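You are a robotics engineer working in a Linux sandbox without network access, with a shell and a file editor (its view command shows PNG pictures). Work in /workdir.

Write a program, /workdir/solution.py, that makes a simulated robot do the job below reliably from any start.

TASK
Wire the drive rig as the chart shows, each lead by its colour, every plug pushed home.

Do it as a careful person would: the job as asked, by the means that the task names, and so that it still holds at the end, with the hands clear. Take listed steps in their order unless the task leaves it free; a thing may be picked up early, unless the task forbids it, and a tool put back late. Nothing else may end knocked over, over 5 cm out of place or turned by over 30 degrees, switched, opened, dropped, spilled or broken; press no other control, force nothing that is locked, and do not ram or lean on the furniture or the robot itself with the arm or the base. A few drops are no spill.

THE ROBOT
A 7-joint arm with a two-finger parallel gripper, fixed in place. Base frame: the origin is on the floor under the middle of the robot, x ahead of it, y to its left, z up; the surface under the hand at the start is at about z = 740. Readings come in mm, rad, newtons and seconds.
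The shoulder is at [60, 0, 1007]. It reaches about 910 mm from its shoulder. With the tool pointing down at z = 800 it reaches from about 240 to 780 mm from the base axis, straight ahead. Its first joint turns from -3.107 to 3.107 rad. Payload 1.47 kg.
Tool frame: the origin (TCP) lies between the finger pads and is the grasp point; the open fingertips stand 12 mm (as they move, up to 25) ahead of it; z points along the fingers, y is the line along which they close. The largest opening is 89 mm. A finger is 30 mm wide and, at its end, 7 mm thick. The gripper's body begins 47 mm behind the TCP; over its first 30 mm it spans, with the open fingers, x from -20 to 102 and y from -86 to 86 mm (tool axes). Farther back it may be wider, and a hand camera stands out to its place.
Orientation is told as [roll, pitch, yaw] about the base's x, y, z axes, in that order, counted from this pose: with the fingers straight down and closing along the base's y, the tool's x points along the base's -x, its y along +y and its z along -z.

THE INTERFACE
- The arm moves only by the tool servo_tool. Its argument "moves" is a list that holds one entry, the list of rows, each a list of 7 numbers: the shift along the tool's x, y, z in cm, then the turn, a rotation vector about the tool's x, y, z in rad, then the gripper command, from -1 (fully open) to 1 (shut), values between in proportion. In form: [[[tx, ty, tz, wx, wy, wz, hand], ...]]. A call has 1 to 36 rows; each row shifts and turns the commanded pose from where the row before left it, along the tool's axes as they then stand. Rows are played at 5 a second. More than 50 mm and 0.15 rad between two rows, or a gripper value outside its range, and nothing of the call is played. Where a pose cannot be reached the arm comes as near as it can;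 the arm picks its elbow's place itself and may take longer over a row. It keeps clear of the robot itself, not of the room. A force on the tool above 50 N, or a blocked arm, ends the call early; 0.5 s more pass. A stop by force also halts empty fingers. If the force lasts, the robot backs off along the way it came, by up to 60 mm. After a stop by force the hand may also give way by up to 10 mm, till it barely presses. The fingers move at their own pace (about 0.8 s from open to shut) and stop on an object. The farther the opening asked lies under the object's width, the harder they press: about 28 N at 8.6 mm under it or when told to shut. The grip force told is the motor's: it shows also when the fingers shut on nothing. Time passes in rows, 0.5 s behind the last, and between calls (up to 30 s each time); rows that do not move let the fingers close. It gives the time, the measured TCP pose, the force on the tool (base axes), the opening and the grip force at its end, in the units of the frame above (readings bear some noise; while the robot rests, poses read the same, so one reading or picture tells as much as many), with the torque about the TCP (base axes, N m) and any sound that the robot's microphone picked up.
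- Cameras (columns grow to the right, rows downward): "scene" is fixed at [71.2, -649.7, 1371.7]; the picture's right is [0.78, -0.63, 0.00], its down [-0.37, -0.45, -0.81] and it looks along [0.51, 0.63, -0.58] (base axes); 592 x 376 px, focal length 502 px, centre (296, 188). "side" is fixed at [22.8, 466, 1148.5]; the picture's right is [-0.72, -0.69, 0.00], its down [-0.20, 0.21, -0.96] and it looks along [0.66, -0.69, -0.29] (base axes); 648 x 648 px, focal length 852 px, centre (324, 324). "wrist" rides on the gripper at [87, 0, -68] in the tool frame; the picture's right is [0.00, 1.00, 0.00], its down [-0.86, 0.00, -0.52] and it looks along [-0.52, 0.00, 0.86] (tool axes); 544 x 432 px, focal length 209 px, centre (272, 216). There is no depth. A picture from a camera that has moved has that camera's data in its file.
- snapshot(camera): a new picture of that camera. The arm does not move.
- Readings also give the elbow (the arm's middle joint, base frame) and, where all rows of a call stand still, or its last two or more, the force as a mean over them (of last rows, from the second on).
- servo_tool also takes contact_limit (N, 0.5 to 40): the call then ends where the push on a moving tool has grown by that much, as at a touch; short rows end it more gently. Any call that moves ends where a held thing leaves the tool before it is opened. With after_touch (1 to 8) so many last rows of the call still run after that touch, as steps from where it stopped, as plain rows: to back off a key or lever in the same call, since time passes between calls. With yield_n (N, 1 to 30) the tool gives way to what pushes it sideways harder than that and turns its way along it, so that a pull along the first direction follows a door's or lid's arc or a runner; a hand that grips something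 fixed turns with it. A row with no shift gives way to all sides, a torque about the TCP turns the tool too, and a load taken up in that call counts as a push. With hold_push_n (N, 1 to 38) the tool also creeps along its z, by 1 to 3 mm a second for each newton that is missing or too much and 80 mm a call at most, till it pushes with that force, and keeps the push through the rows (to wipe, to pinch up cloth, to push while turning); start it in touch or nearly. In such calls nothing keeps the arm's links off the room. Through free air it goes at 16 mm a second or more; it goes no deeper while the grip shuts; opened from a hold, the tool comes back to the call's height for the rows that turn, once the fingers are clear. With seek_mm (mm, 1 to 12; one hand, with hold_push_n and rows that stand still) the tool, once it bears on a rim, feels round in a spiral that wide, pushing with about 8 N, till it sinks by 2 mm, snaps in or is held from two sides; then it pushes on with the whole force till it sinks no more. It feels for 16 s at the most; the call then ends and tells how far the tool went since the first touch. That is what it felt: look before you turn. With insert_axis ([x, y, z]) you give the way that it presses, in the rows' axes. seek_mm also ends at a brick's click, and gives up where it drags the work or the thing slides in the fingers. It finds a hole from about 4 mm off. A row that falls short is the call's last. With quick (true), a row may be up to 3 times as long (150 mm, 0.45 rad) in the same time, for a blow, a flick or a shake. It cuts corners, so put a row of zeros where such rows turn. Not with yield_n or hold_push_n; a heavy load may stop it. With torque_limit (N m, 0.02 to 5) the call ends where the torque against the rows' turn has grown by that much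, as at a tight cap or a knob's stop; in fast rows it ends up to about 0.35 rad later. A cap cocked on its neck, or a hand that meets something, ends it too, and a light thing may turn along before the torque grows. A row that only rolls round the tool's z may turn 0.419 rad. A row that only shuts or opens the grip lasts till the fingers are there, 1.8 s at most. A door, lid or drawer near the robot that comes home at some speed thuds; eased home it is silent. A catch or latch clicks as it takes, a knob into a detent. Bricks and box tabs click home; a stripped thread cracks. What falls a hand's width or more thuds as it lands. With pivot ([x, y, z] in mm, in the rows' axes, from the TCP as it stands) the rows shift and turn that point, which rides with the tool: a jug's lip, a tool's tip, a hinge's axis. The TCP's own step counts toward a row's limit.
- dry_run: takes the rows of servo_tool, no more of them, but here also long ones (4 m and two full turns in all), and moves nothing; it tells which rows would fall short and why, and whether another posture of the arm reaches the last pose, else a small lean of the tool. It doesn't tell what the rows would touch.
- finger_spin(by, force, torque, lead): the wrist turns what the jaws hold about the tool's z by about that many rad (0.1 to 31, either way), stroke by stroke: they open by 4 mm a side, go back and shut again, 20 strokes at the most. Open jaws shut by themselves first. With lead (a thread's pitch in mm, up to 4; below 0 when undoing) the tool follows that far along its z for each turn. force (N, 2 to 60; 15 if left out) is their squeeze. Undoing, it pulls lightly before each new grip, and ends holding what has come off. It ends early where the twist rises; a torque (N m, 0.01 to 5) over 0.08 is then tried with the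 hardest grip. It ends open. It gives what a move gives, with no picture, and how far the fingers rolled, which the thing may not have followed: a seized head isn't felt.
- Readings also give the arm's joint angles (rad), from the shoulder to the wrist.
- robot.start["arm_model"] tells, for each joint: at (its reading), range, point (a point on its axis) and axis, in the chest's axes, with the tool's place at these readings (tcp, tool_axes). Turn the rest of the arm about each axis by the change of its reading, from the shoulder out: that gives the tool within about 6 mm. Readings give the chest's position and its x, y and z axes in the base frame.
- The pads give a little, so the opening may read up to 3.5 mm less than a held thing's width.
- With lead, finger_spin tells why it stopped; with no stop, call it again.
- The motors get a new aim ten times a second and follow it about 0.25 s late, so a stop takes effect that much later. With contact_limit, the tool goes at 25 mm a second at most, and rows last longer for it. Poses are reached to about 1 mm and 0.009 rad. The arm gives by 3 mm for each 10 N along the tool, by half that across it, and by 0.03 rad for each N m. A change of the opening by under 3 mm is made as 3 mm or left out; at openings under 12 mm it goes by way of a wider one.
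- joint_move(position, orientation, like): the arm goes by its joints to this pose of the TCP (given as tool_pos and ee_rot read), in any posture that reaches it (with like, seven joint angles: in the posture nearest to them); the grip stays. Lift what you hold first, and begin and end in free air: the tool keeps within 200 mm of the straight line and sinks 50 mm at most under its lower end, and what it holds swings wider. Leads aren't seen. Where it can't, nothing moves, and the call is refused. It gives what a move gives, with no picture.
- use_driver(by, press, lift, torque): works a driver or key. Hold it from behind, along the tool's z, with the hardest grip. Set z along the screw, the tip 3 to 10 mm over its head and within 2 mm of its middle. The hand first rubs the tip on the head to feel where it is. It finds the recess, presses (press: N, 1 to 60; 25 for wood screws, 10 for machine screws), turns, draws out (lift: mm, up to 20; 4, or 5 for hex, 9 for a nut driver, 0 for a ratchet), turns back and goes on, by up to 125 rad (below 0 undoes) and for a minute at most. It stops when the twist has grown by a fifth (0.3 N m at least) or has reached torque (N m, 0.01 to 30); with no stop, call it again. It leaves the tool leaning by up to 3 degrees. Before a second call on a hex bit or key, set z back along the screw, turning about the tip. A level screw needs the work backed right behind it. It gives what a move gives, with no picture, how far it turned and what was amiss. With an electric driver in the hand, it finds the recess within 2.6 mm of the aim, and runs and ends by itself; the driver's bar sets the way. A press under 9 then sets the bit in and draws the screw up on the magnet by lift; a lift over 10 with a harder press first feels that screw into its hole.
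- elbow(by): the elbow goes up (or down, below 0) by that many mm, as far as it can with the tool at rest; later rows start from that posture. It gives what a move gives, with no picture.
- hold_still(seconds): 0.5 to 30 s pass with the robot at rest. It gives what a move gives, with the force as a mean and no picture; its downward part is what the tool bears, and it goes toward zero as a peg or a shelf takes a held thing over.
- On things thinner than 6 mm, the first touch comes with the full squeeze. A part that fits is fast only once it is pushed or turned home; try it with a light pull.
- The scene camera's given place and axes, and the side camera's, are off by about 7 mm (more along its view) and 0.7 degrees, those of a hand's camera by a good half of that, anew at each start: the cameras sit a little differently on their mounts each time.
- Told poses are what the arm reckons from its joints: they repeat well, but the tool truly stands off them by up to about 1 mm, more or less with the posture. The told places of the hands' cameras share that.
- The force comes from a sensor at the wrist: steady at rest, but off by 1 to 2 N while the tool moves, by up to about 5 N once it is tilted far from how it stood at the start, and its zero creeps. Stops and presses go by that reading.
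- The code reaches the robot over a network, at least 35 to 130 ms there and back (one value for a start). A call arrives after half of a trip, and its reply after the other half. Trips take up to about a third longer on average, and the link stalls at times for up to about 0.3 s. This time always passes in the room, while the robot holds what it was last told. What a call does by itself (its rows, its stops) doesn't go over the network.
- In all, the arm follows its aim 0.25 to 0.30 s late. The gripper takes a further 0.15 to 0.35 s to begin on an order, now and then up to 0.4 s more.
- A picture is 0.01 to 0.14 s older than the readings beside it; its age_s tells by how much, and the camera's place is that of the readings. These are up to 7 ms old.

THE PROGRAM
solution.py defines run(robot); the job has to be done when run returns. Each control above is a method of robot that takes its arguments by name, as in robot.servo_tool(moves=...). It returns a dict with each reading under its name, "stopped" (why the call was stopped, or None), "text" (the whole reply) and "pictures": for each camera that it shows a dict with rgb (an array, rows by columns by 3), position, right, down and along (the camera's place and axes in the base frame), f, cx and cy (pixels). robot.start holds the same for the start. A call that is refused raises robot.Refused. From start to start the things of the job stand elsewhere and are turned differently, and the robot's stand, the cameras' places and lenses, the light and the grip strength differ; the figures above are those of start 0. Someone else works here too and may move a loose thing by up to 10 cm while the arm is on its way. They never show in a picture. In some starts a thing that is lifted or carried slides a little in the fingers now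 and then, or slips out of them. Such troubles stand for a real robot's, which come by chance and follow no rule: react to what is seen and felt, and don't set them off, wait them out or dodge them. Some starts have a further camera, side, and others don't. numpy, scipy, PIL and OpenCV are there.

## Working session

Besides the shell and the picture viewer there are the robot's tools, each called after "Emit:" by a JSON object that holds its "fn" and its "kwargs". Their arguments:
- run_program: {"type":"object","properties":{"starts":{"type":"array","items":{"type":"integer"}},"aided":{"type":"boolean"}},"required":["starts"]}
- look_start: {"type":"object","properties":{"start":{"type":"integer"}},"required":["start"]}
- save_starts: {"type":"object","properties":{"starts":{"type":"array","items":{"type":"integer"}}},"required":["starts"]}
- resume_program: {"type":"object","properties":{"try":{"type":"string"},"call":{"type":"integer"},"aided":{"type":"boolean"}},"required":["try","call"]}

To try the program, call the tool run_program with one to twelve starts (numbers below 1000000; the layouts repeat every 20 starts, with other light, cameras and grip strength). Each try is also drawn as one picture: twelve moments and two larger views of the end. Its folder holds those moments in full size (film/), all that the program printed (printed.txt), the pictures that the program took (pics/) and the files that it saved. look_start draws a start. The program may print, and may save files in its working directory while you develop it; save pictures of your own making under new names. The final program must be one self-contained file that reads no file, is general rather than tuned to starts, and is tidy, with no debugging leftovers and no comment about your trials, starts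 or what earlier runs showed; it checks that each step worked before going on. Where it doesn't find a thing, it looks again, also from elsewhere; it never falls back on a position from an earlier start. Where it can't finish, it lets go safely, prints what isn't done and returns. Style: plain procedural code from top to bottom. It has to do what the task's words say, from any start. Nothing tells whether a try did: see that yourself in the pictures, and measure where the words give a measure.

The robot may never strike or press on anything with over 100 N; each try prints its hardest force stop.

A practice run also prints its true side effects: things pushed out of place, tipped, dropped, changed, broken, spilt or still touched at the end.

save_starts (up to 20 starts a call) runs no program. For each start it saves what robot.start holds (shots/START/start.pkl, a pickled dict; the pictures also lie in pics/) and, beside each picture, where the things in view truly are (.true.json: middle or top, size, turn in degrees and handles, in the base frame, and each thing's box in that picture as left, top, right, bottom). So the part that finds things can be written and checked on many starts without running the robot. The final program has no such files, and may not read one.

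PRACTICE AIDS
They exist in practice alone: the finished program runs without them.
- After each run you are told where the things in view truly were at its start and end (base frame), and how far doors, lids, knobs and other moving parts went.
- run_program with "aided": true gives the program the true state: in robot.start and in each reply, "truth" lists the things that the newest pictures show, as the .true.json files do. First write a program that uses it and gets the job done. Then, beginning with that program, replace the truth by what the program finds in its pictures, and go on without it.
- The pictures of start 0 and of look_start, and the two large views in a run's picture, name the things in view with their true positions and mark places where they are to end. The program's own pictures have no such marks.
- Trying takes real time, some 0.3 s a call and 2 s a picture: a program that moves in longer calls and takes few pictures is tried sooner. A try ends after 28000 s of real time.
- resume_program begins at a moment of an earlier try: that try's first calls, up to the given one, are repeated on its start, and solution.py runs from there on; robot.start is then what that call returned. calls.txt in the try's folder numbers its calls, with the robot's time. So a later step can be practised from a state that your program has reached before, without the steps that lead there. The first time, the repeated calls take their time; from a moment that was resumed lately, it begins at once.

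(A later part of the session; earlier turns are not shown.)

View /workdir/v/m_scene0.png

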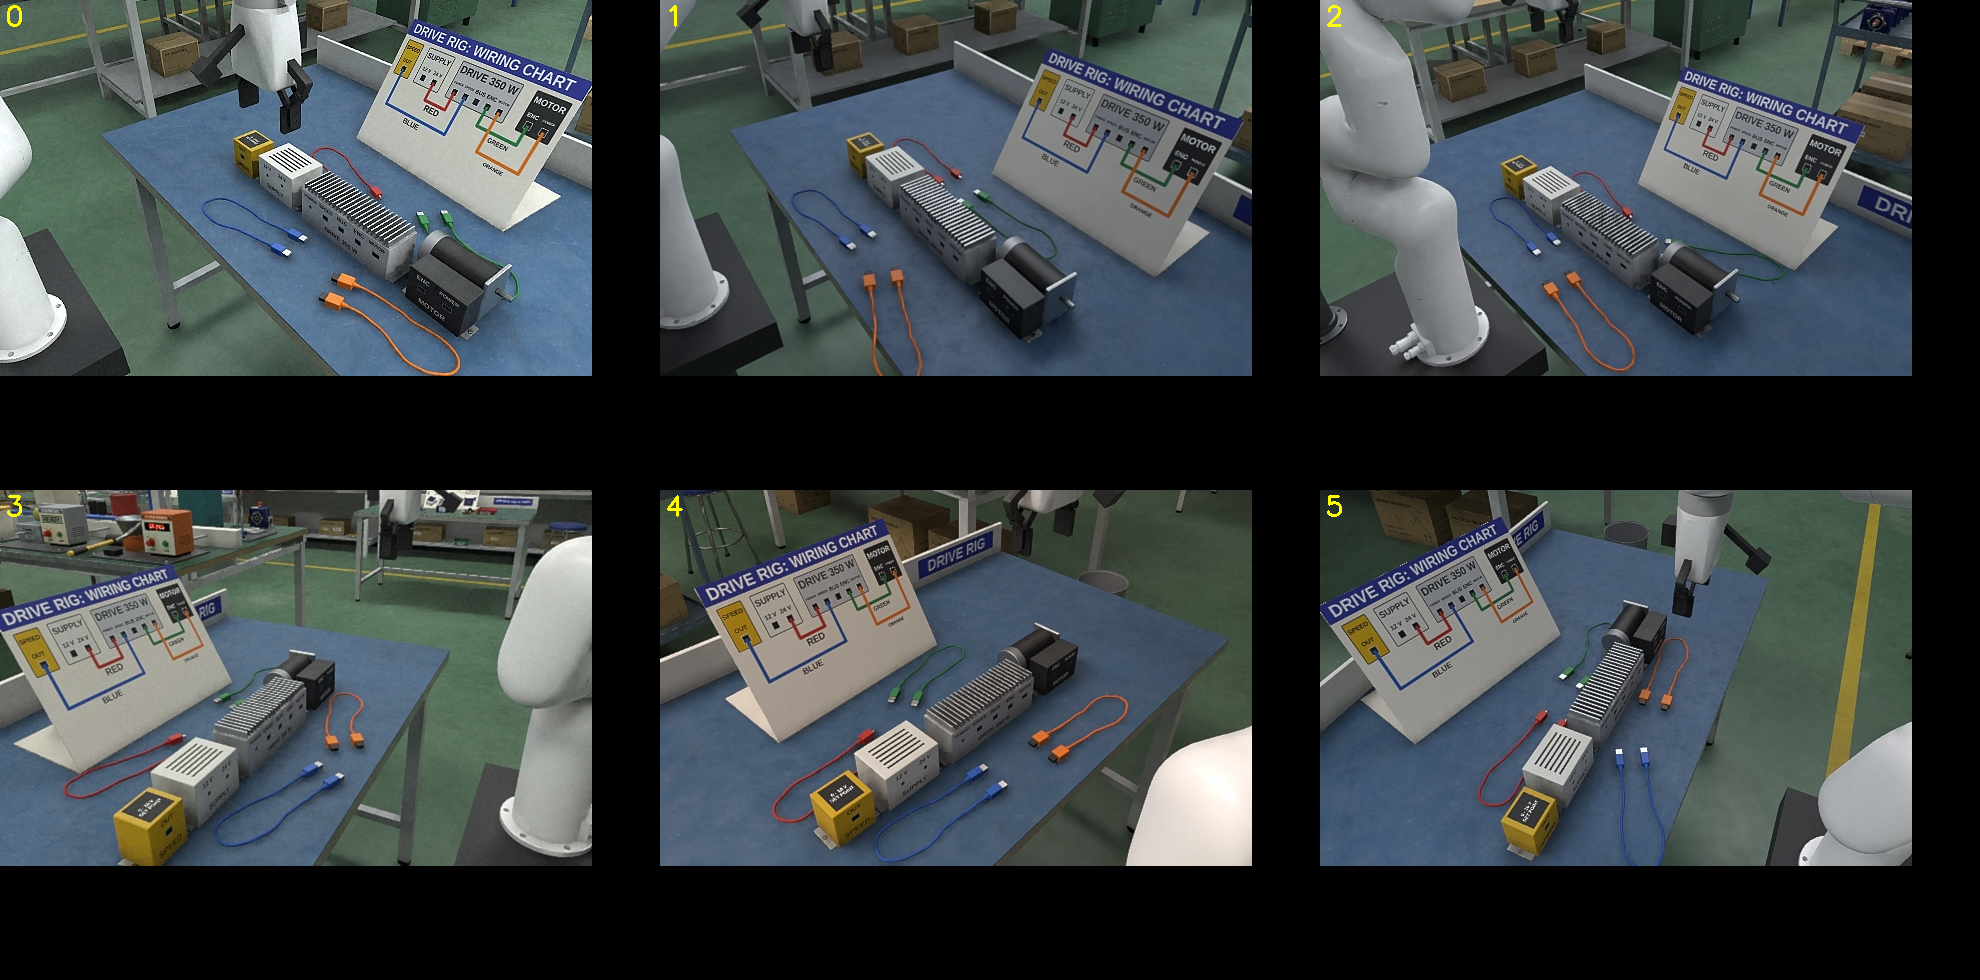

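View /workdir/v/m_wrist0.png

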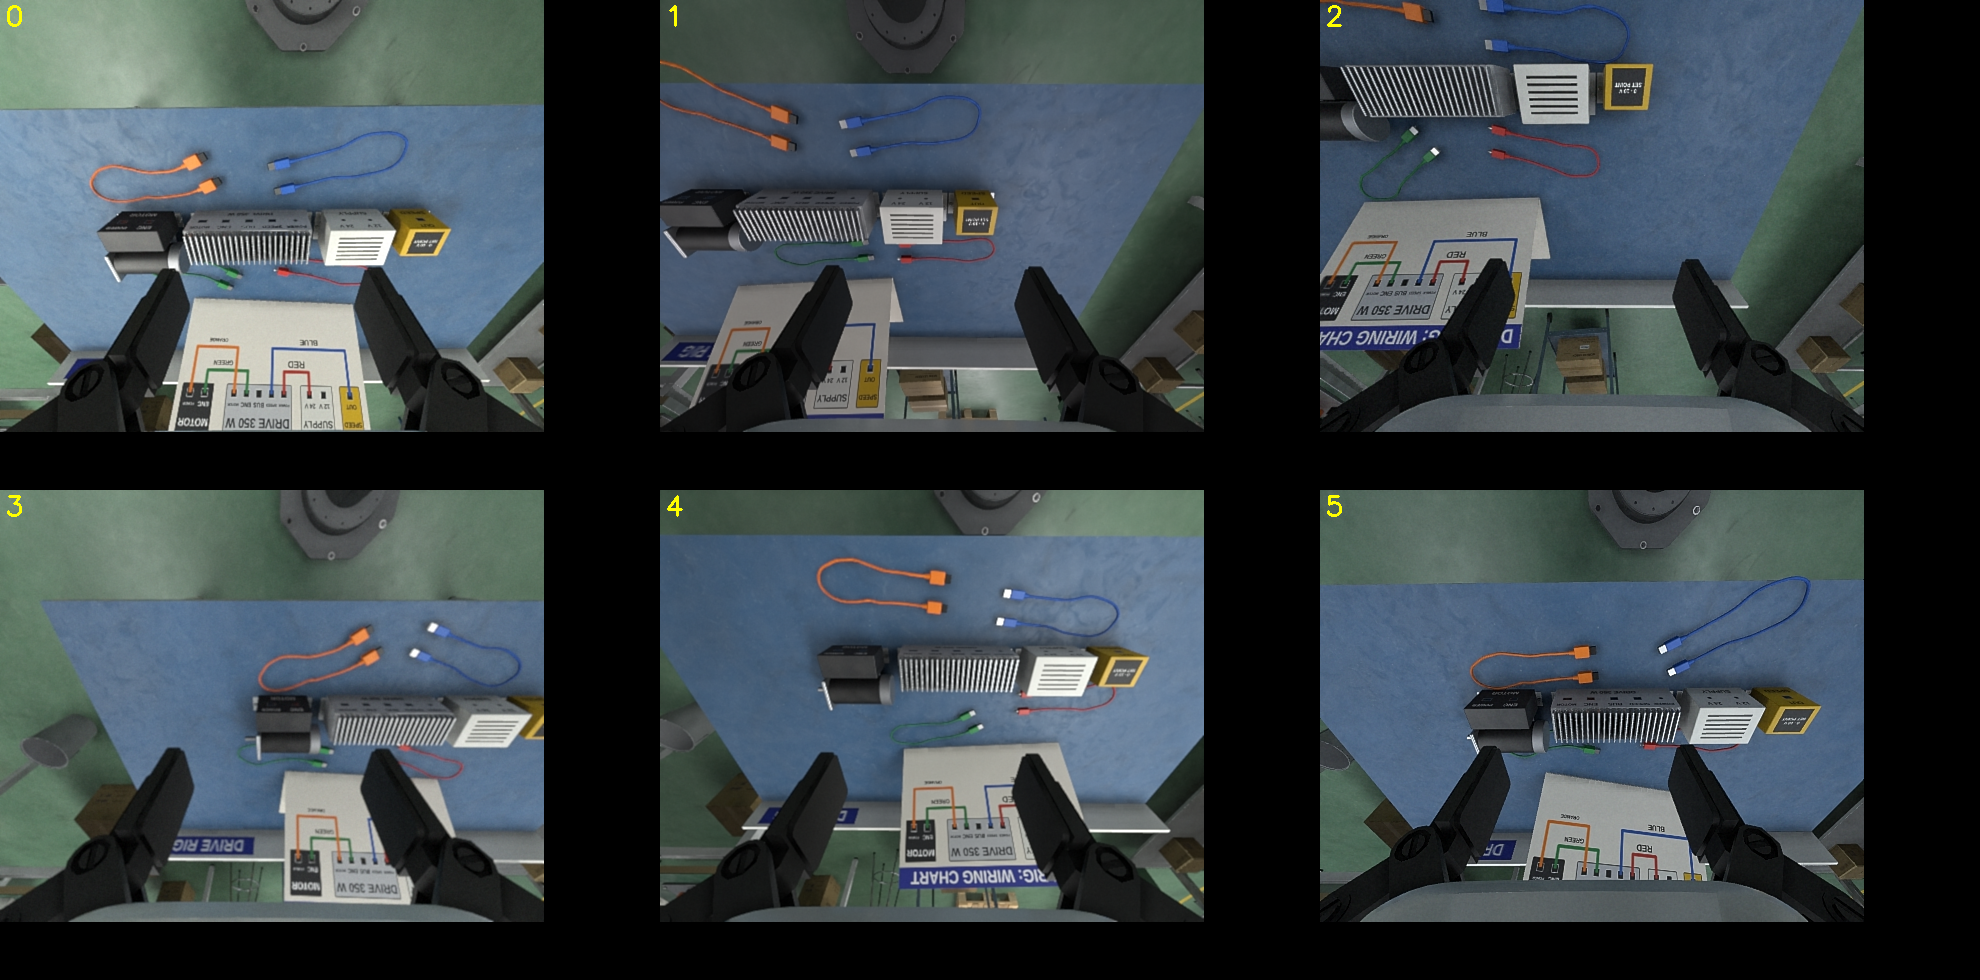

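View /workdir/v/m_scene1.png

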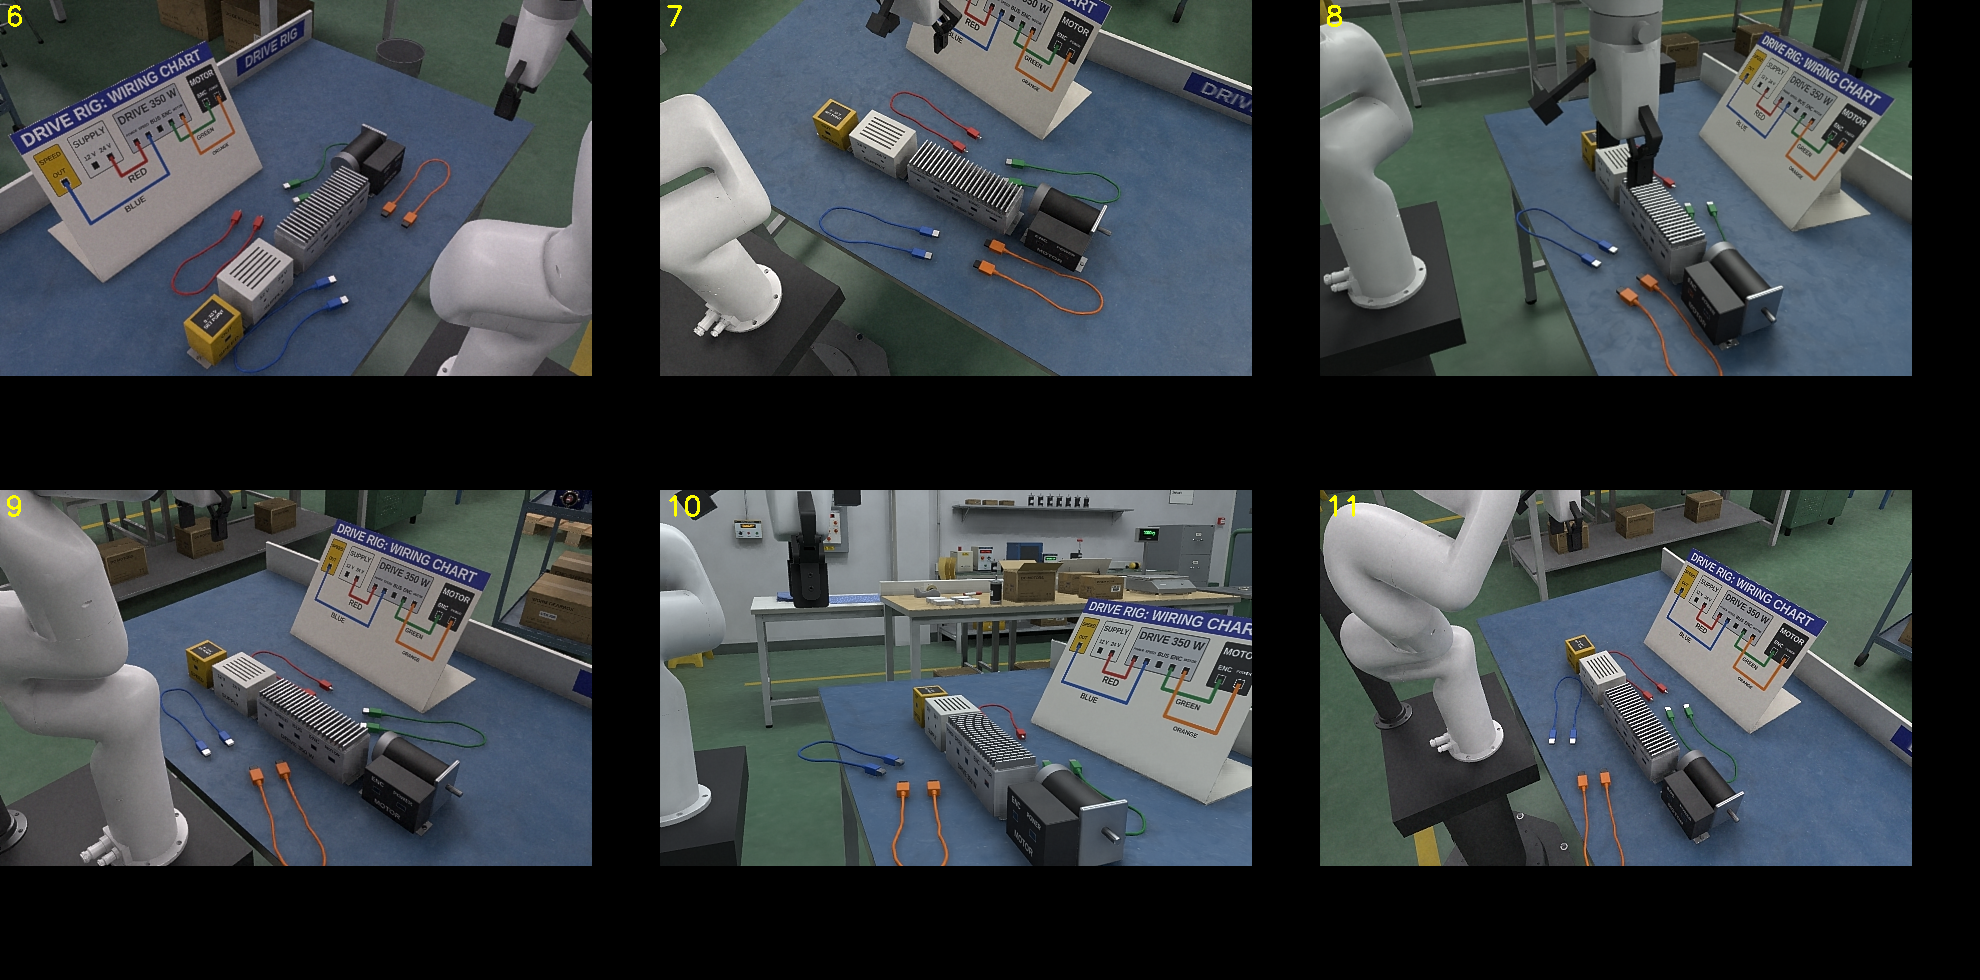

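View /workdir/v/m_scene2.png

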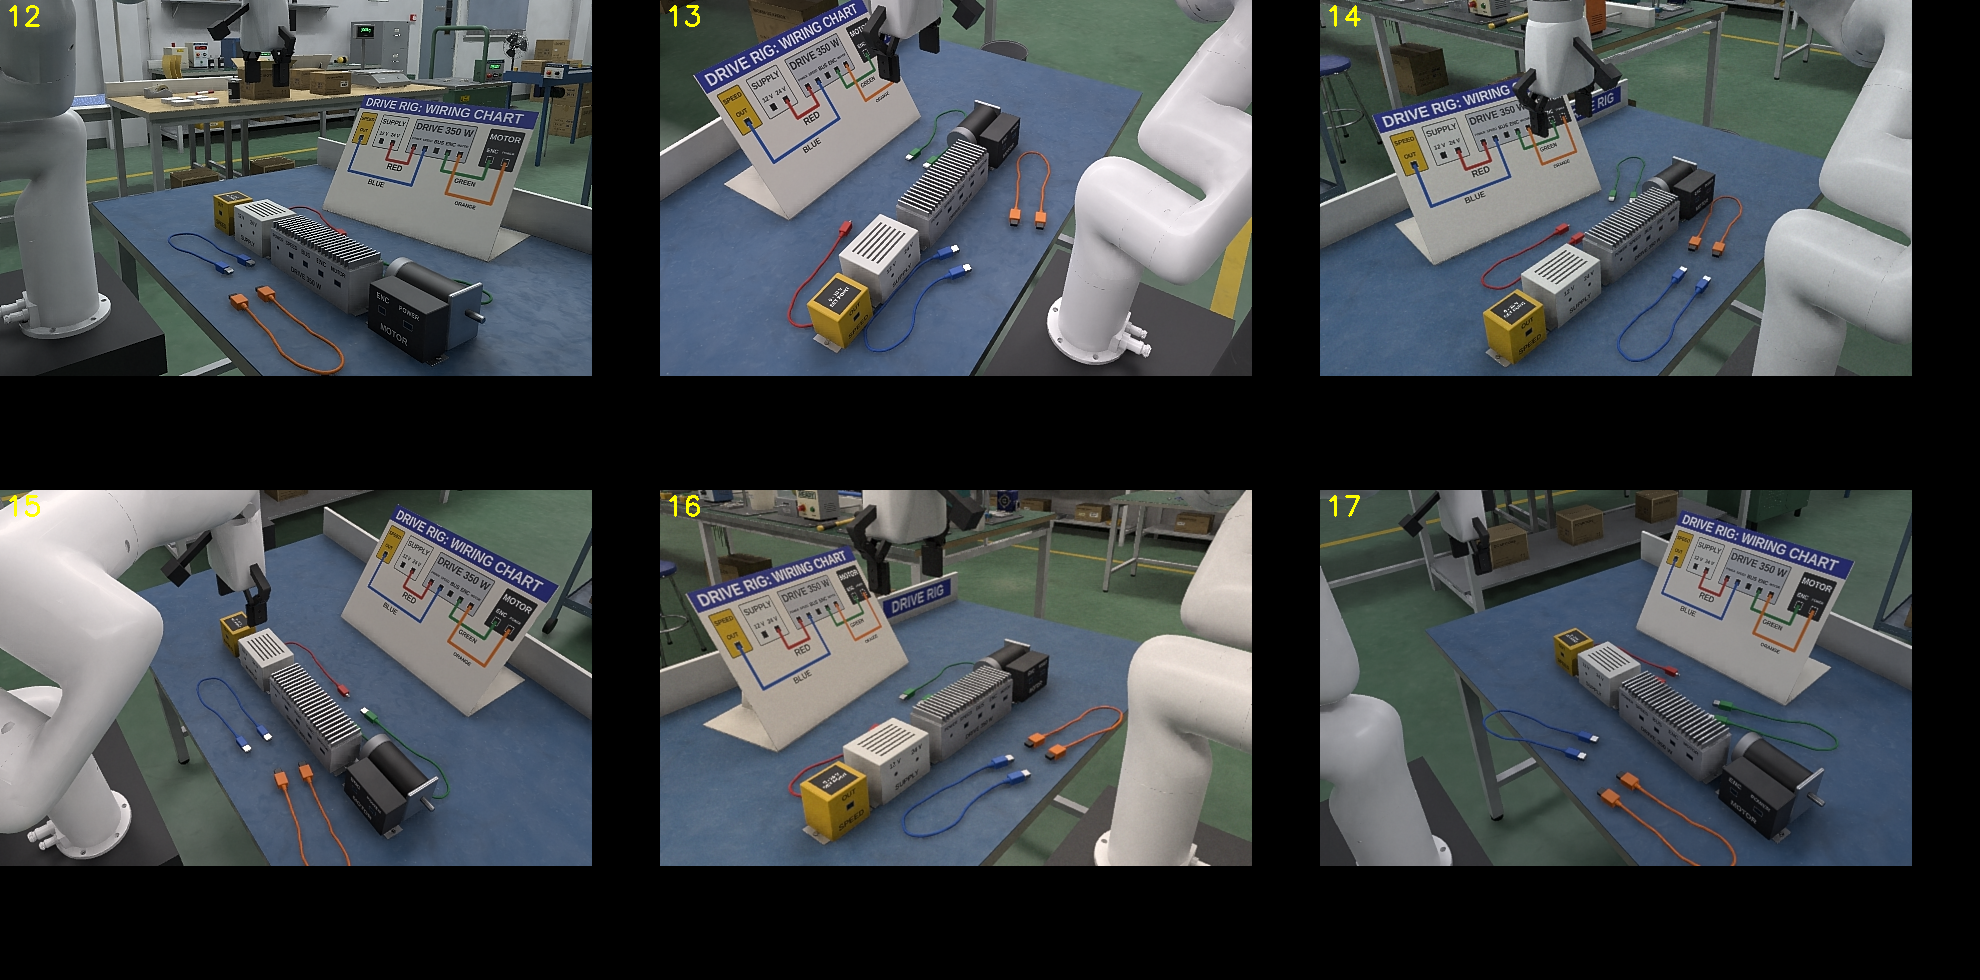

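View /workdir/v/m_side0.png

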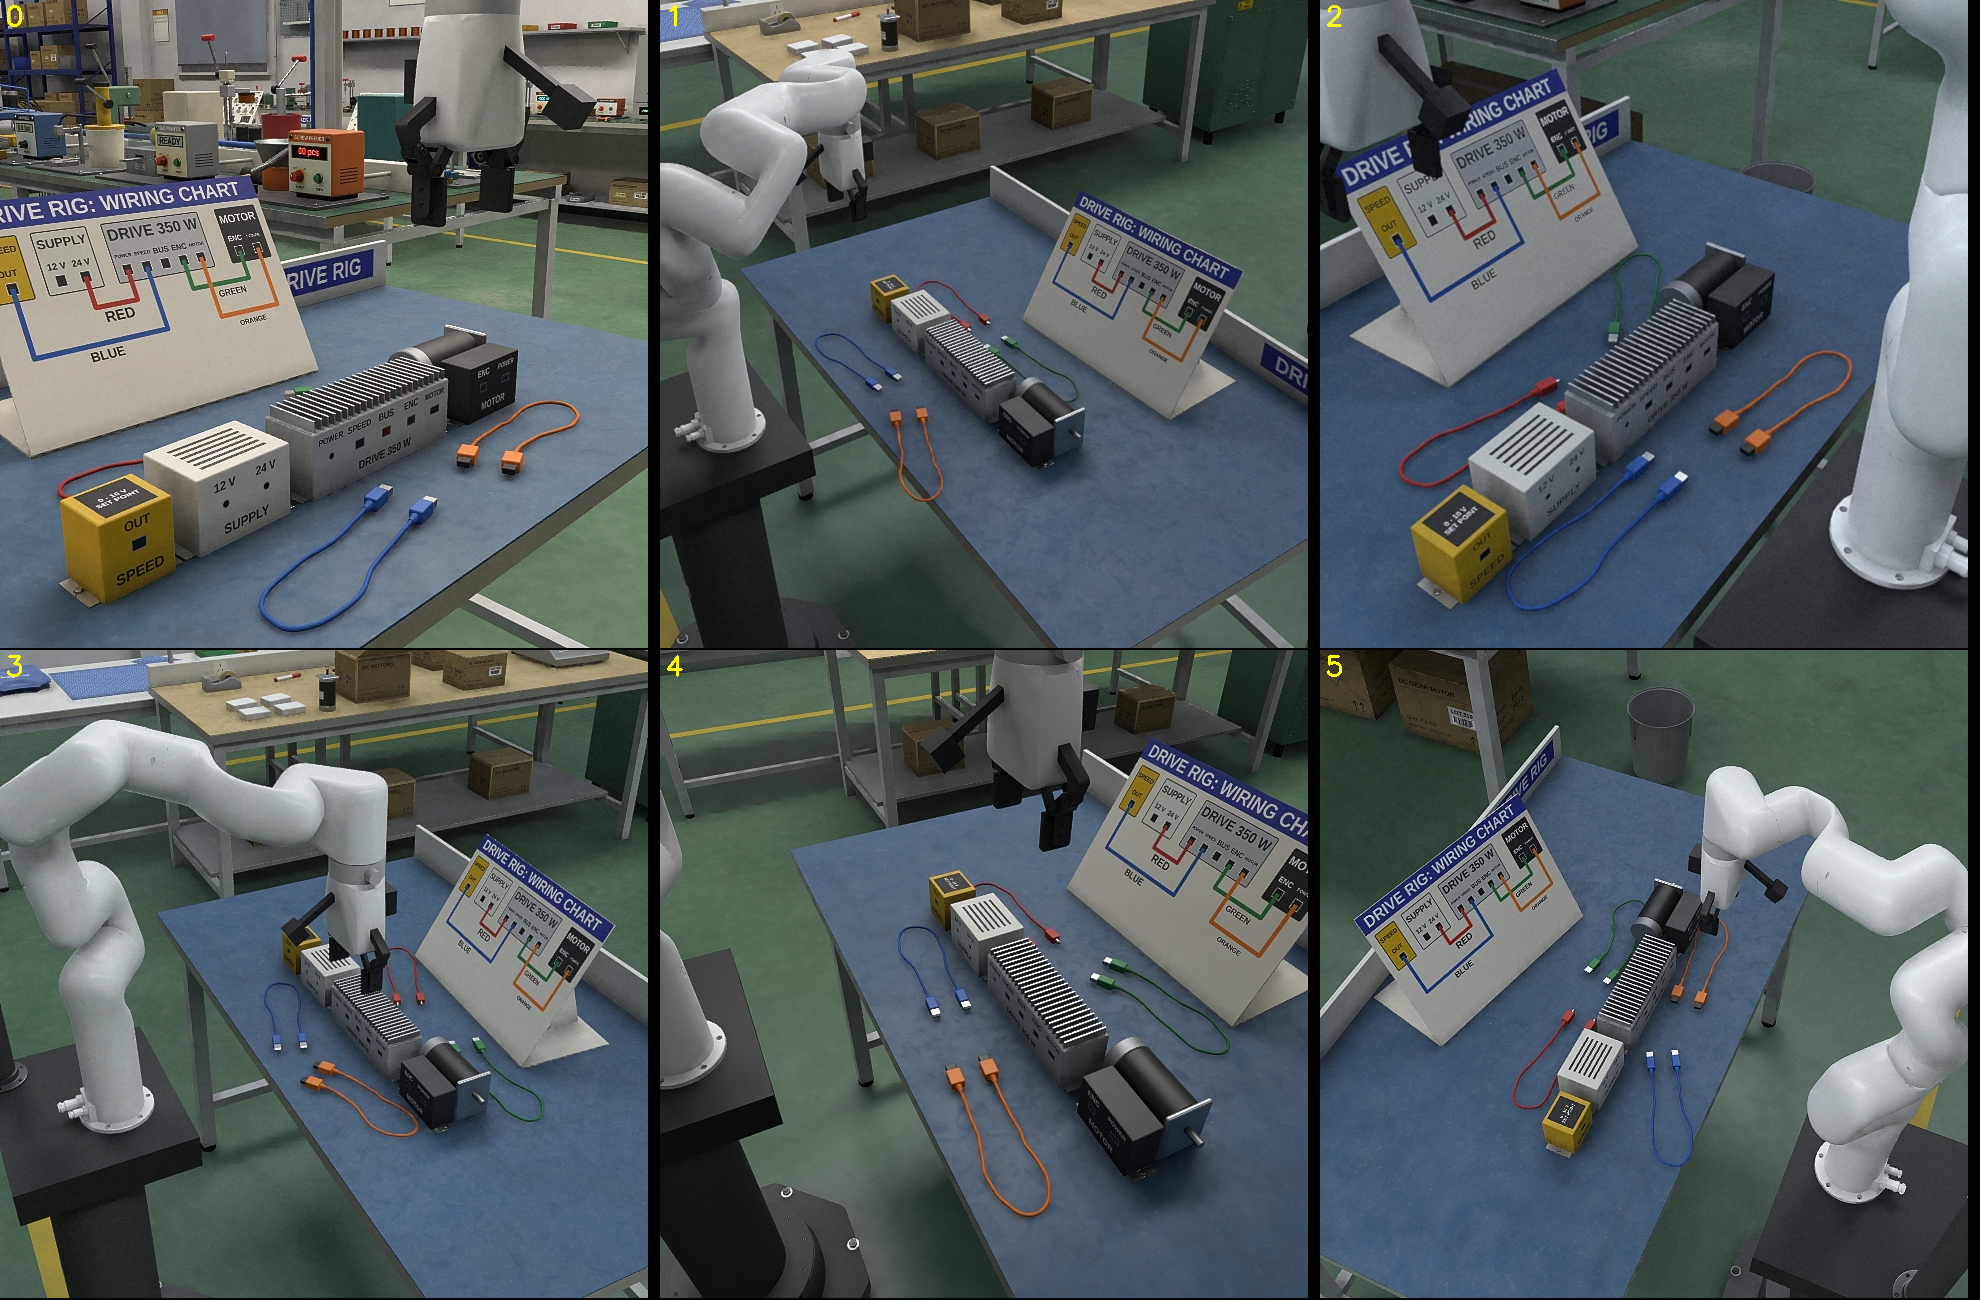

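```bash
cd /workdir; python3 - <<'E'
import json,glob
for i in range(20):
    T={}
    for c in ['scene','wrist','side']:
        for t in json.load(open(f'shots/{i}/pics/000_{c}.true.json'))['things']:
            T[(t['name'],tuple(t['centre']))]=t
    print(i,' | '.join(f"{k[0][:1]} {k[1][0]:.0f},{k[1][1]:.0f},{k[1][2]:.0f} {t.get('yaw'):.0f}" for k,t in sorted(T.items()) if 'plug' in k[0]), set(k[0] for k in T if 'plug' not in k[0] and 'lead' not in k[0]))
E
```

```text
0 b 466,-117,747 -167 | b 512,-106,747 -167 | g 728,-227,747 -34 | g 768,-254,747 -34 | o 460,-266,747 23 | o 505,-247,747 23 | r 724,-108,747 165 set()
1 b 335,-26,747 -170 | b 382,-18,747 -170 | g 589,-65,747 7 | g 637,-59,747 7 | o 324,-143,747 -22 | o 368,-161,747 -22 | r 591,43,747 180 | r 639,43,747 180 set()
2 b 282,81,747 176 | b 330,78,747 176 | g 470,-136,747 33 | g 510,-110,747 33 | o 242,-37,747 -9 | o 290,-45,747 -9 | r 460,47,747 165 | r 507,34,747 165 set()
3 b 376,45,747 161 | b 422,29,747 161 | g 661,-122,747 -14 | g 708,-134,747 -14 | o 386,-94,747 37 | o 424,-66,747 37 | r 649,70,747 157 | r 693,51,747 157 set()
4 b 415,-70,747 174 | b 463,-74,747 174 | g 682,-138,747 31 | g 723,-113,747 31 | o 390,-213,747 -6 | o 437,-218,747 -6 | r 619,-3,747 -175 | r 667,1,747 -175 set()
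5 b 422,-77,747 -151 | b 464,-53,747 -151 | g 618,-211,747 -12 | g 665,-221,747 -12 | o 434,-231,747 5 | o 482,-226,747 5 | r 606,-80,747 175 | r 654,-84,747 175 set()
6 b 323,6,747 151 | b 365,-17,747 151 | g 526,-168,747 -26 | g 569,-189,747 -26 | o 319,-256,747 1 | o 367,-254,747 1 | r 555,-55,747 -160 | r 600,-39,747 -160 set()
7 b 291,-220,747 -164 | b 337,-207,747 -164 | g 524,-296,747 20 | g 569,-280,747 20 | o 331,-341,747 5 | o 378,-336,747 5 | r 544,-154,747 172 | r 592,-161,747 172 {'wiring chart'}
8 b 399,-88,747 -152 | b 441,-66,747 -152 | g 642,-27,747 -16 | g 688,-40,747 -17 | o 429,-197,747 20 | o 474,-180,747 20 | r 651,83,747 -168 set()
9 b 239,101,747 170 | b 286,93,747 170 | g 509,-82,747 33 | g 550,-56,747 33 | o 263,-23,747 -26 | o 306,-44,747 -26 | r 500,78,747 178 | r 548,77,747 178 set()
10 b 374,16,747 -143 | b 413,45,747 -143 | g 661,-72,747 -16 | g 707,-85,747 -16 | o 405,-71,747 -14 | o 452,-83,747 -14 | r 640,99,747 167 | r 687,88,747 167 set()
11 b 221,-77,747 152 | b 264,-99,747 152 | g 501,-149,747 -17 | g 547,-163,747 -17 | o 232,-223,747 -19 | o 277,-238,747 -19 | r 486,-68,747 -171 | r 534,-61,747 -171 set()
12 b 323,6,747 -173 | b 371,12,747 -173 | g 521,-142,747 23 | g 565,-123,747 23 | o 288,-118,747 -2 | o 336,-120,747 -2 | r 555,27,747 165 | r 601,15,747 165 {'wiring chart'}
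13 b 287,11,747 146 | b 327,-16,747 146 | g 488,-221,747 -5 | g 536,-226,747 -5 | o 217,-178,747 20 | o 262,-161,747 20 | r 472,16,747 -167 | r 518,27,747 -167 {'wiring chart'}
14 b 277,-156,747 -176 | b 325,-153,747 -176 | g 559,-326,747 30 | g 601,-302,747 30 | o 307,-269,747 15 | o 354,-257,747 15 | r 550,-126,747 176 | r 598,-130,747 176 {'wiring chart'}
15 b 354,11,747 -177 | b 402,14,747 -177 | g 562,-75,747 8 | g 609,-69,747 7 | o 375,-101,747 -13 | o 421,-112,747 -13 | r 558,21,747 179 | r 606,20,747 179 set()
16 b 284,-50,747 155 | b 328,-70,747 155 | g 564,-159,747 5 | g 612,-154,747 5 | o 267,-153,747 -12 | o 313,-163,747 -12 | r 518,-23,747 -164 | r 564,-10,747 -164 set()
17 b 378,47,747 -153 | b 420,69,747 -153 | g 650,-52,747 30 | g 691,-28,747 30 | o 368,-73,747 11 | o 416,-64,747 11 | r 640,113,747 -166 | r 686,125,747 -166 set()
18 b 345,-159,747 -151 | b 387,-136,747 -151 | g 607,-243,747 -18 | g 653,-258,747 -18 | o 333,-287,747 -11 | o 381,-297,747 -11 | r 616,-133,747 141 | r 653,-163,747 141 set()
19 b 403,-194,747 170 | b 450,-202,747 169 | g 628,-248,747 9 | g 675,-240,747 9 | o 414,-319,747 -14 | o 461,-330,747 -14 | r 648,-175,747 -155 | r 691,-155,747 -155 set()
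```

```bash
cd /workdir; cat > dev/base.py <<'E'
import numpy as np, pickle, time
from scipy.spatial.transform import Rotation as Rot
R0=np.diag([-1.,1,-1])
def rot(rpy): return Rot.from_euler('xyz',rpy).as_matrix()@R0
class A: pass
a=A()
LOG=[]
def take(r,tag=''):
    if 'tool_pos' in r:
        a.p=np.array(r['tool_pos'],float); a.R=rot(r['ee_rot']); a.r=r
    LOG.append((tag,r))
    return r
def hand(w): return float(np.clip(1-2*w/89.,-1,1))
def rows_to(p0,R0_,p,R,g,step=45,turn=0.14):
    rv=Rot.from_matrix(R0_.T@R).as_rotvec()
    n=int(max(1,np.ceil(np.linalg.norm(p-p0)/step),np.ceil(np.linalg.norm(rv)/turn)))
    out=[]
    for i in range(n):
        Ri=R0_@Rot.from_rotvec(rv*i/n).as_matrix()
        out.append([*(Ri.T@(p-p0)/n/10),*(rv/n),g])
    return out
def go(robot,p,R=None,g=None,step=45,still=0,tag='',**kw):
    if R is None: R=a.R
    if g is not None: a.g=g
    rows=rows_to(a.p,a.R,np.array(p,float),R,a.g,step)+[[0,0,0,0,0,0,a.g]]*still
    rows=[[float(x) for x in r] for r in rows]
    for i in range(0,len(rows),36):
        r=take(robot.servo_tool(moves=[rows[i:i+36]],**kw),tag)
    print(tag,'->',np.round(p,1),'got',r['tool_pos'],r['ee_rot'],'F',r['contact_force'],'w',r['gripper_width'],r['grip_force'],'t',r['clock'],r['stopped'],list(r['pictures']))
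    return r
def snap(robot,tag,cam='wrist'):
    r=robot.snapshot(camera=cam); take(r,tag); return r
def save():
    pickle.dump(LOG,open('log.pkl','wb'))
E
cat > dev/e1.py <<'E'
def run(robot):
    take(robot.start,'start'); a.g=-1
    r=go(robot,[540,-120,960],rot([0,0,0]),tag='over')
    print(r['text']); print(r.keys())
    r=snap(robot,'over'); print(r['text']); print(r.keys())
    for y in (120,20,-80,-160,-240,-330):
        go(robot,[545,y,860],rot([0,0,0]))
        go(robot,[545,y,800],rot([0,0,0]))
        snap(robot,f'front{y}')
    go(robot,[520,-256,860],rot([0,0,0]))
    go(robot,[520,-256,785],rot([0,0,0])); snap(robot,'orange')
    go(robot,[490,-256,800],rot([0,0,-1.2])); snap(robot,'orange tips')
    go(robot,[490,-256,775],rot([0,0,-1.2])); snap(robot,'orange tips')
    go(robot,[490,-110,800],rot([0,0,0])); snap(robot,'blue')
    go(robot,[490,-110,775],rot([0,0,1.3])); snap(robot,'blue tips')
    go(robot,[490,-110,900],rot([0,0,0]))
    go(robot,[720,-110,900],rot([0,0,1.3]))
    go(robot,[720,-110,850],rot([0,0,1.3])); snap(robot,'red tips')
    print(a.r['text'])
    save()
E
cat dev/base.py dev/e1.py > solution.py
```

```text
(no output)
```

Emit:
{"fn": "run_program", "kwargs": {"starts": [0], "aided": true}}

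```text
start 0: the program ran to its end; ended at 37 s after 35 calls; force stops 5, the hardest at 61 N; side effects: none; picture: runs/002_start0/film.png
truly, at the start (base frame, mm): blue rig lead middle [461.0, 9.0, 743.0]; blue plug middle [466.0, -117.0, 747.0], turned -167.0 degrees; blue plug middle [512.0, -106.0, 747.0], turned -167.0 degrees; red rig lead middle [733.0, 15.0, 743.0]; red plug middle [724.0, -108.0, 747.0], turned 165.0 degrees; green rig lead middle [710.0, -355.0, 743.0]; green plug middle [728.0, -227.0, 747.0], turned -34.0 degrees; green plug middle [768.0, -254.0, 747.0], turned -34.0 degrees; orange rig lead middle [504.0, -376.0, 743.0]; orange plug middle [460.0, -266.0, 747.0], turned 23.0 degrees; orange plug middle [505.0, -247.0, 747.0], turned 23.0 degrees
truly, at the end (base frame, mm): blue rig lead middle [461.0, 9.0, 743.0]; blue plug middle [466.0, -117.0, 747.0], turned -167.0 degrees; blue plug middle [512.0, -106.0, 747.0], turned -167.0 degrees; red rig lead middle [733.0, 15.0, 743.0]; red plug middle [678.0, -95.0, 747.0], turned 165.0 degrees; red plug middle [724.0, -108.0, 747.0], turned 165.0 degrees; green rig lead middle [710.0, -355.0, 743.0]; green plug middle [728.0, -227.0, 747.0], turned -34.0 degrees; green plug middle [768.0, -254.0, 747.0], turned -34.0 degrees; orange rig lead middle [504.0, -376.0, 743.0]; orange plug middle [460.0, -266.0, 747.0], turned 23.0 degrees; orange plug middle [505.0, -247.0, 747.0], turned 23.0 degrees; wiring chart middle [933.0, -136.0, 873.0], turned -94.0 degrees
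800] got [547.9, -162.2, 835.5] [0.011, -0.024, 0.005] F [-2.2, 1.2, 4.9] w 89.6 1.8 t 12.4 stopped in row 2: the force on the tool passed its limit at 57 N (the readings are from after the stop); the commanded pose is now the measured one []
 -> [ 545 -240  860] got [546.1, -238.6, 858.2] [-0.002, 0.007, 0.004] F [0.2, 0.3, -0.4] w 88.8 0.0 t 13.5 None []
 -> [ 545 -240  800] got [546.5, -241.4, 834.2] [0.028, -0.028, 0.009] F [-0.9, 0.4, 1.6] w 89.1 0.3 t 14.7 stopped in row 2: the force on the tool passed its limit at 55 N (the readings are from after the stop); the commanded pose is now the measured one []
 -> [ 545 -330  860] got [545.8, -328.7, 859.8] [-0.011, 0.005, -0.007] F [0.1, 0.1, -0.3] w 88.8 0.1 t 16.9 None []
 -> [ 545 -330  800] got [548.7, -326.6, 831.7] [0.045, -0.03, 0.033] F [-2.5, 0.5, 5.1] w 89.9 2.3 t 18.1 stopped in row 2: the force on the tool passed its limit at 61 N (the readings are from after the stop); the commanded pose is now the measured one []
 -> [ 520 -256  860] got [520.9, -256.1, 857.8] [-0.019, -0.003, -0.012] F [0.1, 0.2, -0.4] w 88.8 0.0 t 19.3 None []
 -> [ 520 -256  785] got [519.7, -256.2, 785.3] [0.002, 0.007, 0.0] F [0.1, -0.4, 0.0] w 88.8 0.1 t 20.3 None []
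 -> [ 490 -256  800] got [489.9, -256.8, 798.9] [0.002, -0.002, -1.197] F [0.2, 0.0, 0.0] w 88.8 0.1 t 23.7 None []
 -> [ 490 -256  775] got [488.5, -257.5, 777.8] [0.016, -0.005, -1.199] F [-2.3, -0.1, 5.7] w 88.8 0.0 t 24.7 None []
 -> [ 490 -110  800] got [491.6, -108.9, 797.4] [-0.003, 0.016, 0.0] F [-0.2, 0.0, 0.0] w 88.8 0.1 t 27.2 None []
 -> [ 490 -110  775] got [487.1, -115.3, 777.6] [-0.016, -0.014, 1.283] F [-6.8, -5.2, 4.8] w 88.8 0.1 t 30.0 None []
 -> [ 490 -110  900] got [495.4, -103.0, 897.4] [-0.009, 0.021, 0.017] F [0.2, 0.5, -0.9] w 88.8 0.0 t 32.7 None []
 -> [ 720 -110  900] got [720.5, -111.2, 900.5] [0.005, -0.002, 1.299] F [0.4, 0.1, 0.0] w 88.8 0.0 t 35.4 None []
 -> [ 720 -110  850] got [719.6, -109.7, 849.4] [-0.004, 0.0, 1.297] F [-0.1, -0.2, -0.2] w 88.8 0.0 t 36.4 None []
clock: 36.4
tool_pos: [719.6, -109.7, 849.4]
ee_rot: [-0.004, 0.0, 1.297]
contact_force: [-0.1, -0.2, -0.2]
torque: [0.03, -0.02, -0.01]
gripper_width: 88.8
grip_force: 0.0
joint angles: [0.377, 1.073, -1.025, 1.147, 0.88, 1.346, 1.299]
elbow: [328.2, 58.0, 1123.0]
joints allow a turn about the tool's z of: [1.745, -4.712]
chest position: [-0.2, -0.1, 1007.0]
chest axes: [[1.0, 0.0, 0.0], [0.0, 1.0, 0.0], [0.0, 0.0, 1.0]]
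stops so far: 5, the hardest at 61 N
```

```bash
cd /workdir; ls runs/002_start0 runs/002_start0/*/; head -c 5000 runs/002_start0/printed.txt; head -20 runs/002_start0/calls.txt
```

```text
runs/002_start0:
calls.txt
film
film.png
log.pkl
pics
printed.txt
solution.py

runs/002_start0/film/:
00_0s.png
01_5s.png
02_5s.png
03_11s.png
04_17s.png
05_17s.png
06_24s.png
07_24s.png
08_30s.png
09_35s.png
10_35s.png
11_37s.png

runs/002_start0/pics/:
000_scene.json
000_scene.png
000_side.json
000_side.png
000_wrist.json
000_wrist.png
002_wrist.json
002_wrist.png
006_wrist.json
006_wrist.png
009_wrist.json
009_wrist.png
012_wrist.json
012_wrist.png
016_wrist.json
016_wrist.png
019_wrist.json
019_wrist.png
023_wrist.json
023_wrist.png
026_wrist.json
026_wrist.png
029_wrist.json
029_wrist.png
031_wrist.json
031_wrist.png
033_wrist.json
033_wrist.png
036_wrist.json
036_wrist.png
041_wrist.json
041_wrist.png
over -> [ 540 -120  960] got [540.6, -119.6, 959.8] [0.002, 0.002, 0.0] F [0.3, -0.1, -0.4] w 88.8 0.1 t 1.4 None []
clock: 1.4
tool_pos: [540.6, -119.6, 959.8]
ee_rot: [0.002, 0.002, 0.0]
contact_force: [0.3, -0.1, -0.4]
torque: [0.03, 0.02, 0.0]
gripper_width: 88.8
grip_force: 0.1
joint angles: [-0.717, 0.105, 0.49, 1.951, -0.054, 1.1, 2.937]
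elbow: [134.2, -32.0, 1293.9]
joints allow a turn about the tool's z of: [0.0, -6.283]
chest position: [-0.1, -0.1, 1007.0]
chest axes: [[1.0, 0.0, 0.0], [0.0, 1.0, 0.0], [0.0, 0.0, 1.0]]
dict_keys(['stopped', 'text', 'clock', 'tool_pos', 'ee_rot', 'contact_force', 'torque', 'gripper_width', 'grip_force', 'joint angles', 'elbow', "joints allow a turn about the tool's z of", 'chest position', 'chest axes', 'truth', 'pictures'])
taken
dict_keys(['stopped', 'text', 'taken', 'truth', 'pictures'])
 -> [545 120 860] got [545.1, 119.0, 860.8] [-0.002, -0.002, -0.003] F [0.3, -0.9, 0.0] w 88.8 0.1 t 3.9 None []
 -> [545 120 800] got [544.5, 120.8, 798.8] [0.0, 0.0, -0.002] F [0.3, 0.2, -0.1] w 88.8 0.0 t 5.1 None []
 -> [545  20 860] got [544.9, 20.0, 860.8] [0.002, -0.002, 0.009] F [0.3, 0.1, -0.4] w 88.8 0.0 t 6.4 None []
 -> [545  20 800] got [544.9, 19.4, 827.0] [-0.007, 0.004, 0.009] F [-1.0, 0.9, 2.1] w 88.8 0.0 t 7.5 stopped in row 2: the force on the tool passed its limit at 50 N (the readings are from after the stop); the commanded pose is now the measured one []
 -> [545 -80 860] got [544.9, -80.0, 859.6] [0.0, 0.0, 0.002] F [0.1, 0.4, -0.2] w 88.8 0.1 t 8.9 None []
 -> [545 -80 800] got [545.4, -80.0, 836.0] [-0.007, 0.005, 0.0] F [-0.5, 0.7, 2.2] w 88.8 0.0 t 10.0 stopped in row 2: the force on the tool passed its limit at 50 N (the readings are from after the stop); the commanded pose is now the measured one []
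 -> [ 545 -160  860] got [545.2, -160.2, 859.3] [0.0, 0.0, 0.002] F [0.1, 0.3, 0.1] w 88.8 0.0 t 11.2 None []
 -> [ 545 -160  800] got [547.9, -162.2, 835.5] [0.011, -0.024, 0.005] F [-2.2, 1.2, 4.9] w 89.6 1.8 t 12.4 stopped in row 2: the force on the tool passed its limit at 57 N (the readings are from after the stop); the commanded pose is now the measured one []
 -> [ 545 -240  860] got [546.1, -238.6, 858.2] [-0.002, 0.007, 0.004] F [0.2, 0.3, -0.4] w 88.8 0.0 t 13.5 None []
 -> [ 545 -240  800] got [546.5, -241.4, 834.2] [0.028, -0.028, 0.009] F [-0.9, 0.4, 1.6] w 89.1 0.3 t 14.7 stopped in row 2: the force on the tool passed its limit at 55 N (the readings are from after the stop); the commanded pose is now the measured one []
 -> [ 545 -330  860] got [545.8, -328.7, 859.8] [-0.011, 0.005, -0.007] F [0.1, 0.1, -0.3] w 88.8 0.1 t 16.9 None []
 -> [ 545 -330  800] got [548.7, -326.6, 831.7] [0.045, -0.03, 0.033] F [-2.5, 0.5, 5.1] w 89.9 2.3 t 18.1 stopped in row 2: the force on the tool passed its limit at 61 N (the readings are from after the stop); the commanded pose is now the measured one []
 -> [ 520 -256  860] got [520.9, -256.1, 857.8] [-0.019, -0.003, -0.012] F [0.1, 0.2, -0.4] w 88.8 0.0 t 19.3 None []
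 -> [ 520 -256  785] got [519.7, -256.2, 785.3] [0.002, 0.007, 0.0] F [0.1, -0.4, 0.0] w 88.8 0.1 t 20.3 None []
 -> [ 490 -256  800] got [489.9, -256.8, 798.9] [0.002, -0.002, -1.197] F [0.2, 0.0, 0.0] w 88.8 0.1 t 23.7 None []
 -> [ 490 -256  775] got [488.5, -257.5, 777.8] [0.016, -0.005, -1.199] F [-2.3, -0.1, 5.7] w 88.8 0.0 t 24.7 None []
 -> [ 490 -110  800] got [491.6, -108.9, 797.4] [-0.003, 0.016, 0.0] F [-0.2, 0.0, 0.0] w 88.8 0.1 t 27.2 None []
 -> [ 490 -110  775] got [487.1, -115.3, 777.6] [-0.016, -0.014, 1.283] F [-6.8, -5.2, 4.8] w 88.8 0.1 t 30.0 None []
 -> [ 490 -110  900] got [495.4, -103.0, 897.4] [-0.009, 0.021, 0.017] F [0.2, 0.5, -0.9] w 88.8 0.0 t 32.7 None []
 -> [ 720 -110  900] got [720.5, -111.2, 900.5] [0.005, -0.002, 1.299] F [0.4, 0.1, 0.0] w 88.8 0.0 t 35.4 None []
 -> [ 720 -110  850] got [719.6, -109.7, 849.4] [-0.004, 0.0, 1.297] F [-0.1, -0.2, -0.2] w 88.8 0.0 t 36.4 None []
clock: 36.4
tool_pos: [719.6, -109.7, 849.4]
ee_rot: [-0.004, 0.0, 1.297]
contact_force: [-0.1, -0.2, -0.2]
torque: [0.03, -0.02, -0.01]
gripper_width: 88.8
grip_force: 0.0
joint angles: [0.377, 1.073, -1.025, 1.147, 0.88, 1.346, 1.299]
elbow: [328.2, 58.0, 1123.0]
joints allow a turn about the tool's z of: [1.745, -4.712]
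chest position: [-0.2, -0.1, 1007.0]
chest axes: [[1.0, 0.0, 0.0], [0.0, 1.0, 0.0], [0.0, 0.0, 1.0]]
stops so far: 5, the hardest at 61 N
1 1.4 s servo_tool
2 1.5 s snapshot
3 3.9 s servo_tool
4 5.1 s servo_tool
5 5.1 s snapshot
6 6.4 s servo_tool
7 7.5 s servo_tool
8 7.6 s snapshot
9 8.9 s servo_tool
10 10.0 s servo_tool
11 10.0 s snapshot
12 11.2 s servo_tool
13 12.4 s servo_tool
14 12.5 s snapshot
15 13.5 s servo_tool
16 14.7 s servo_tool
17 14.8 s snapshot
18 16.9 s servo_tool
19 18.1 s servo_tool
20 18.2 s snapshot
```

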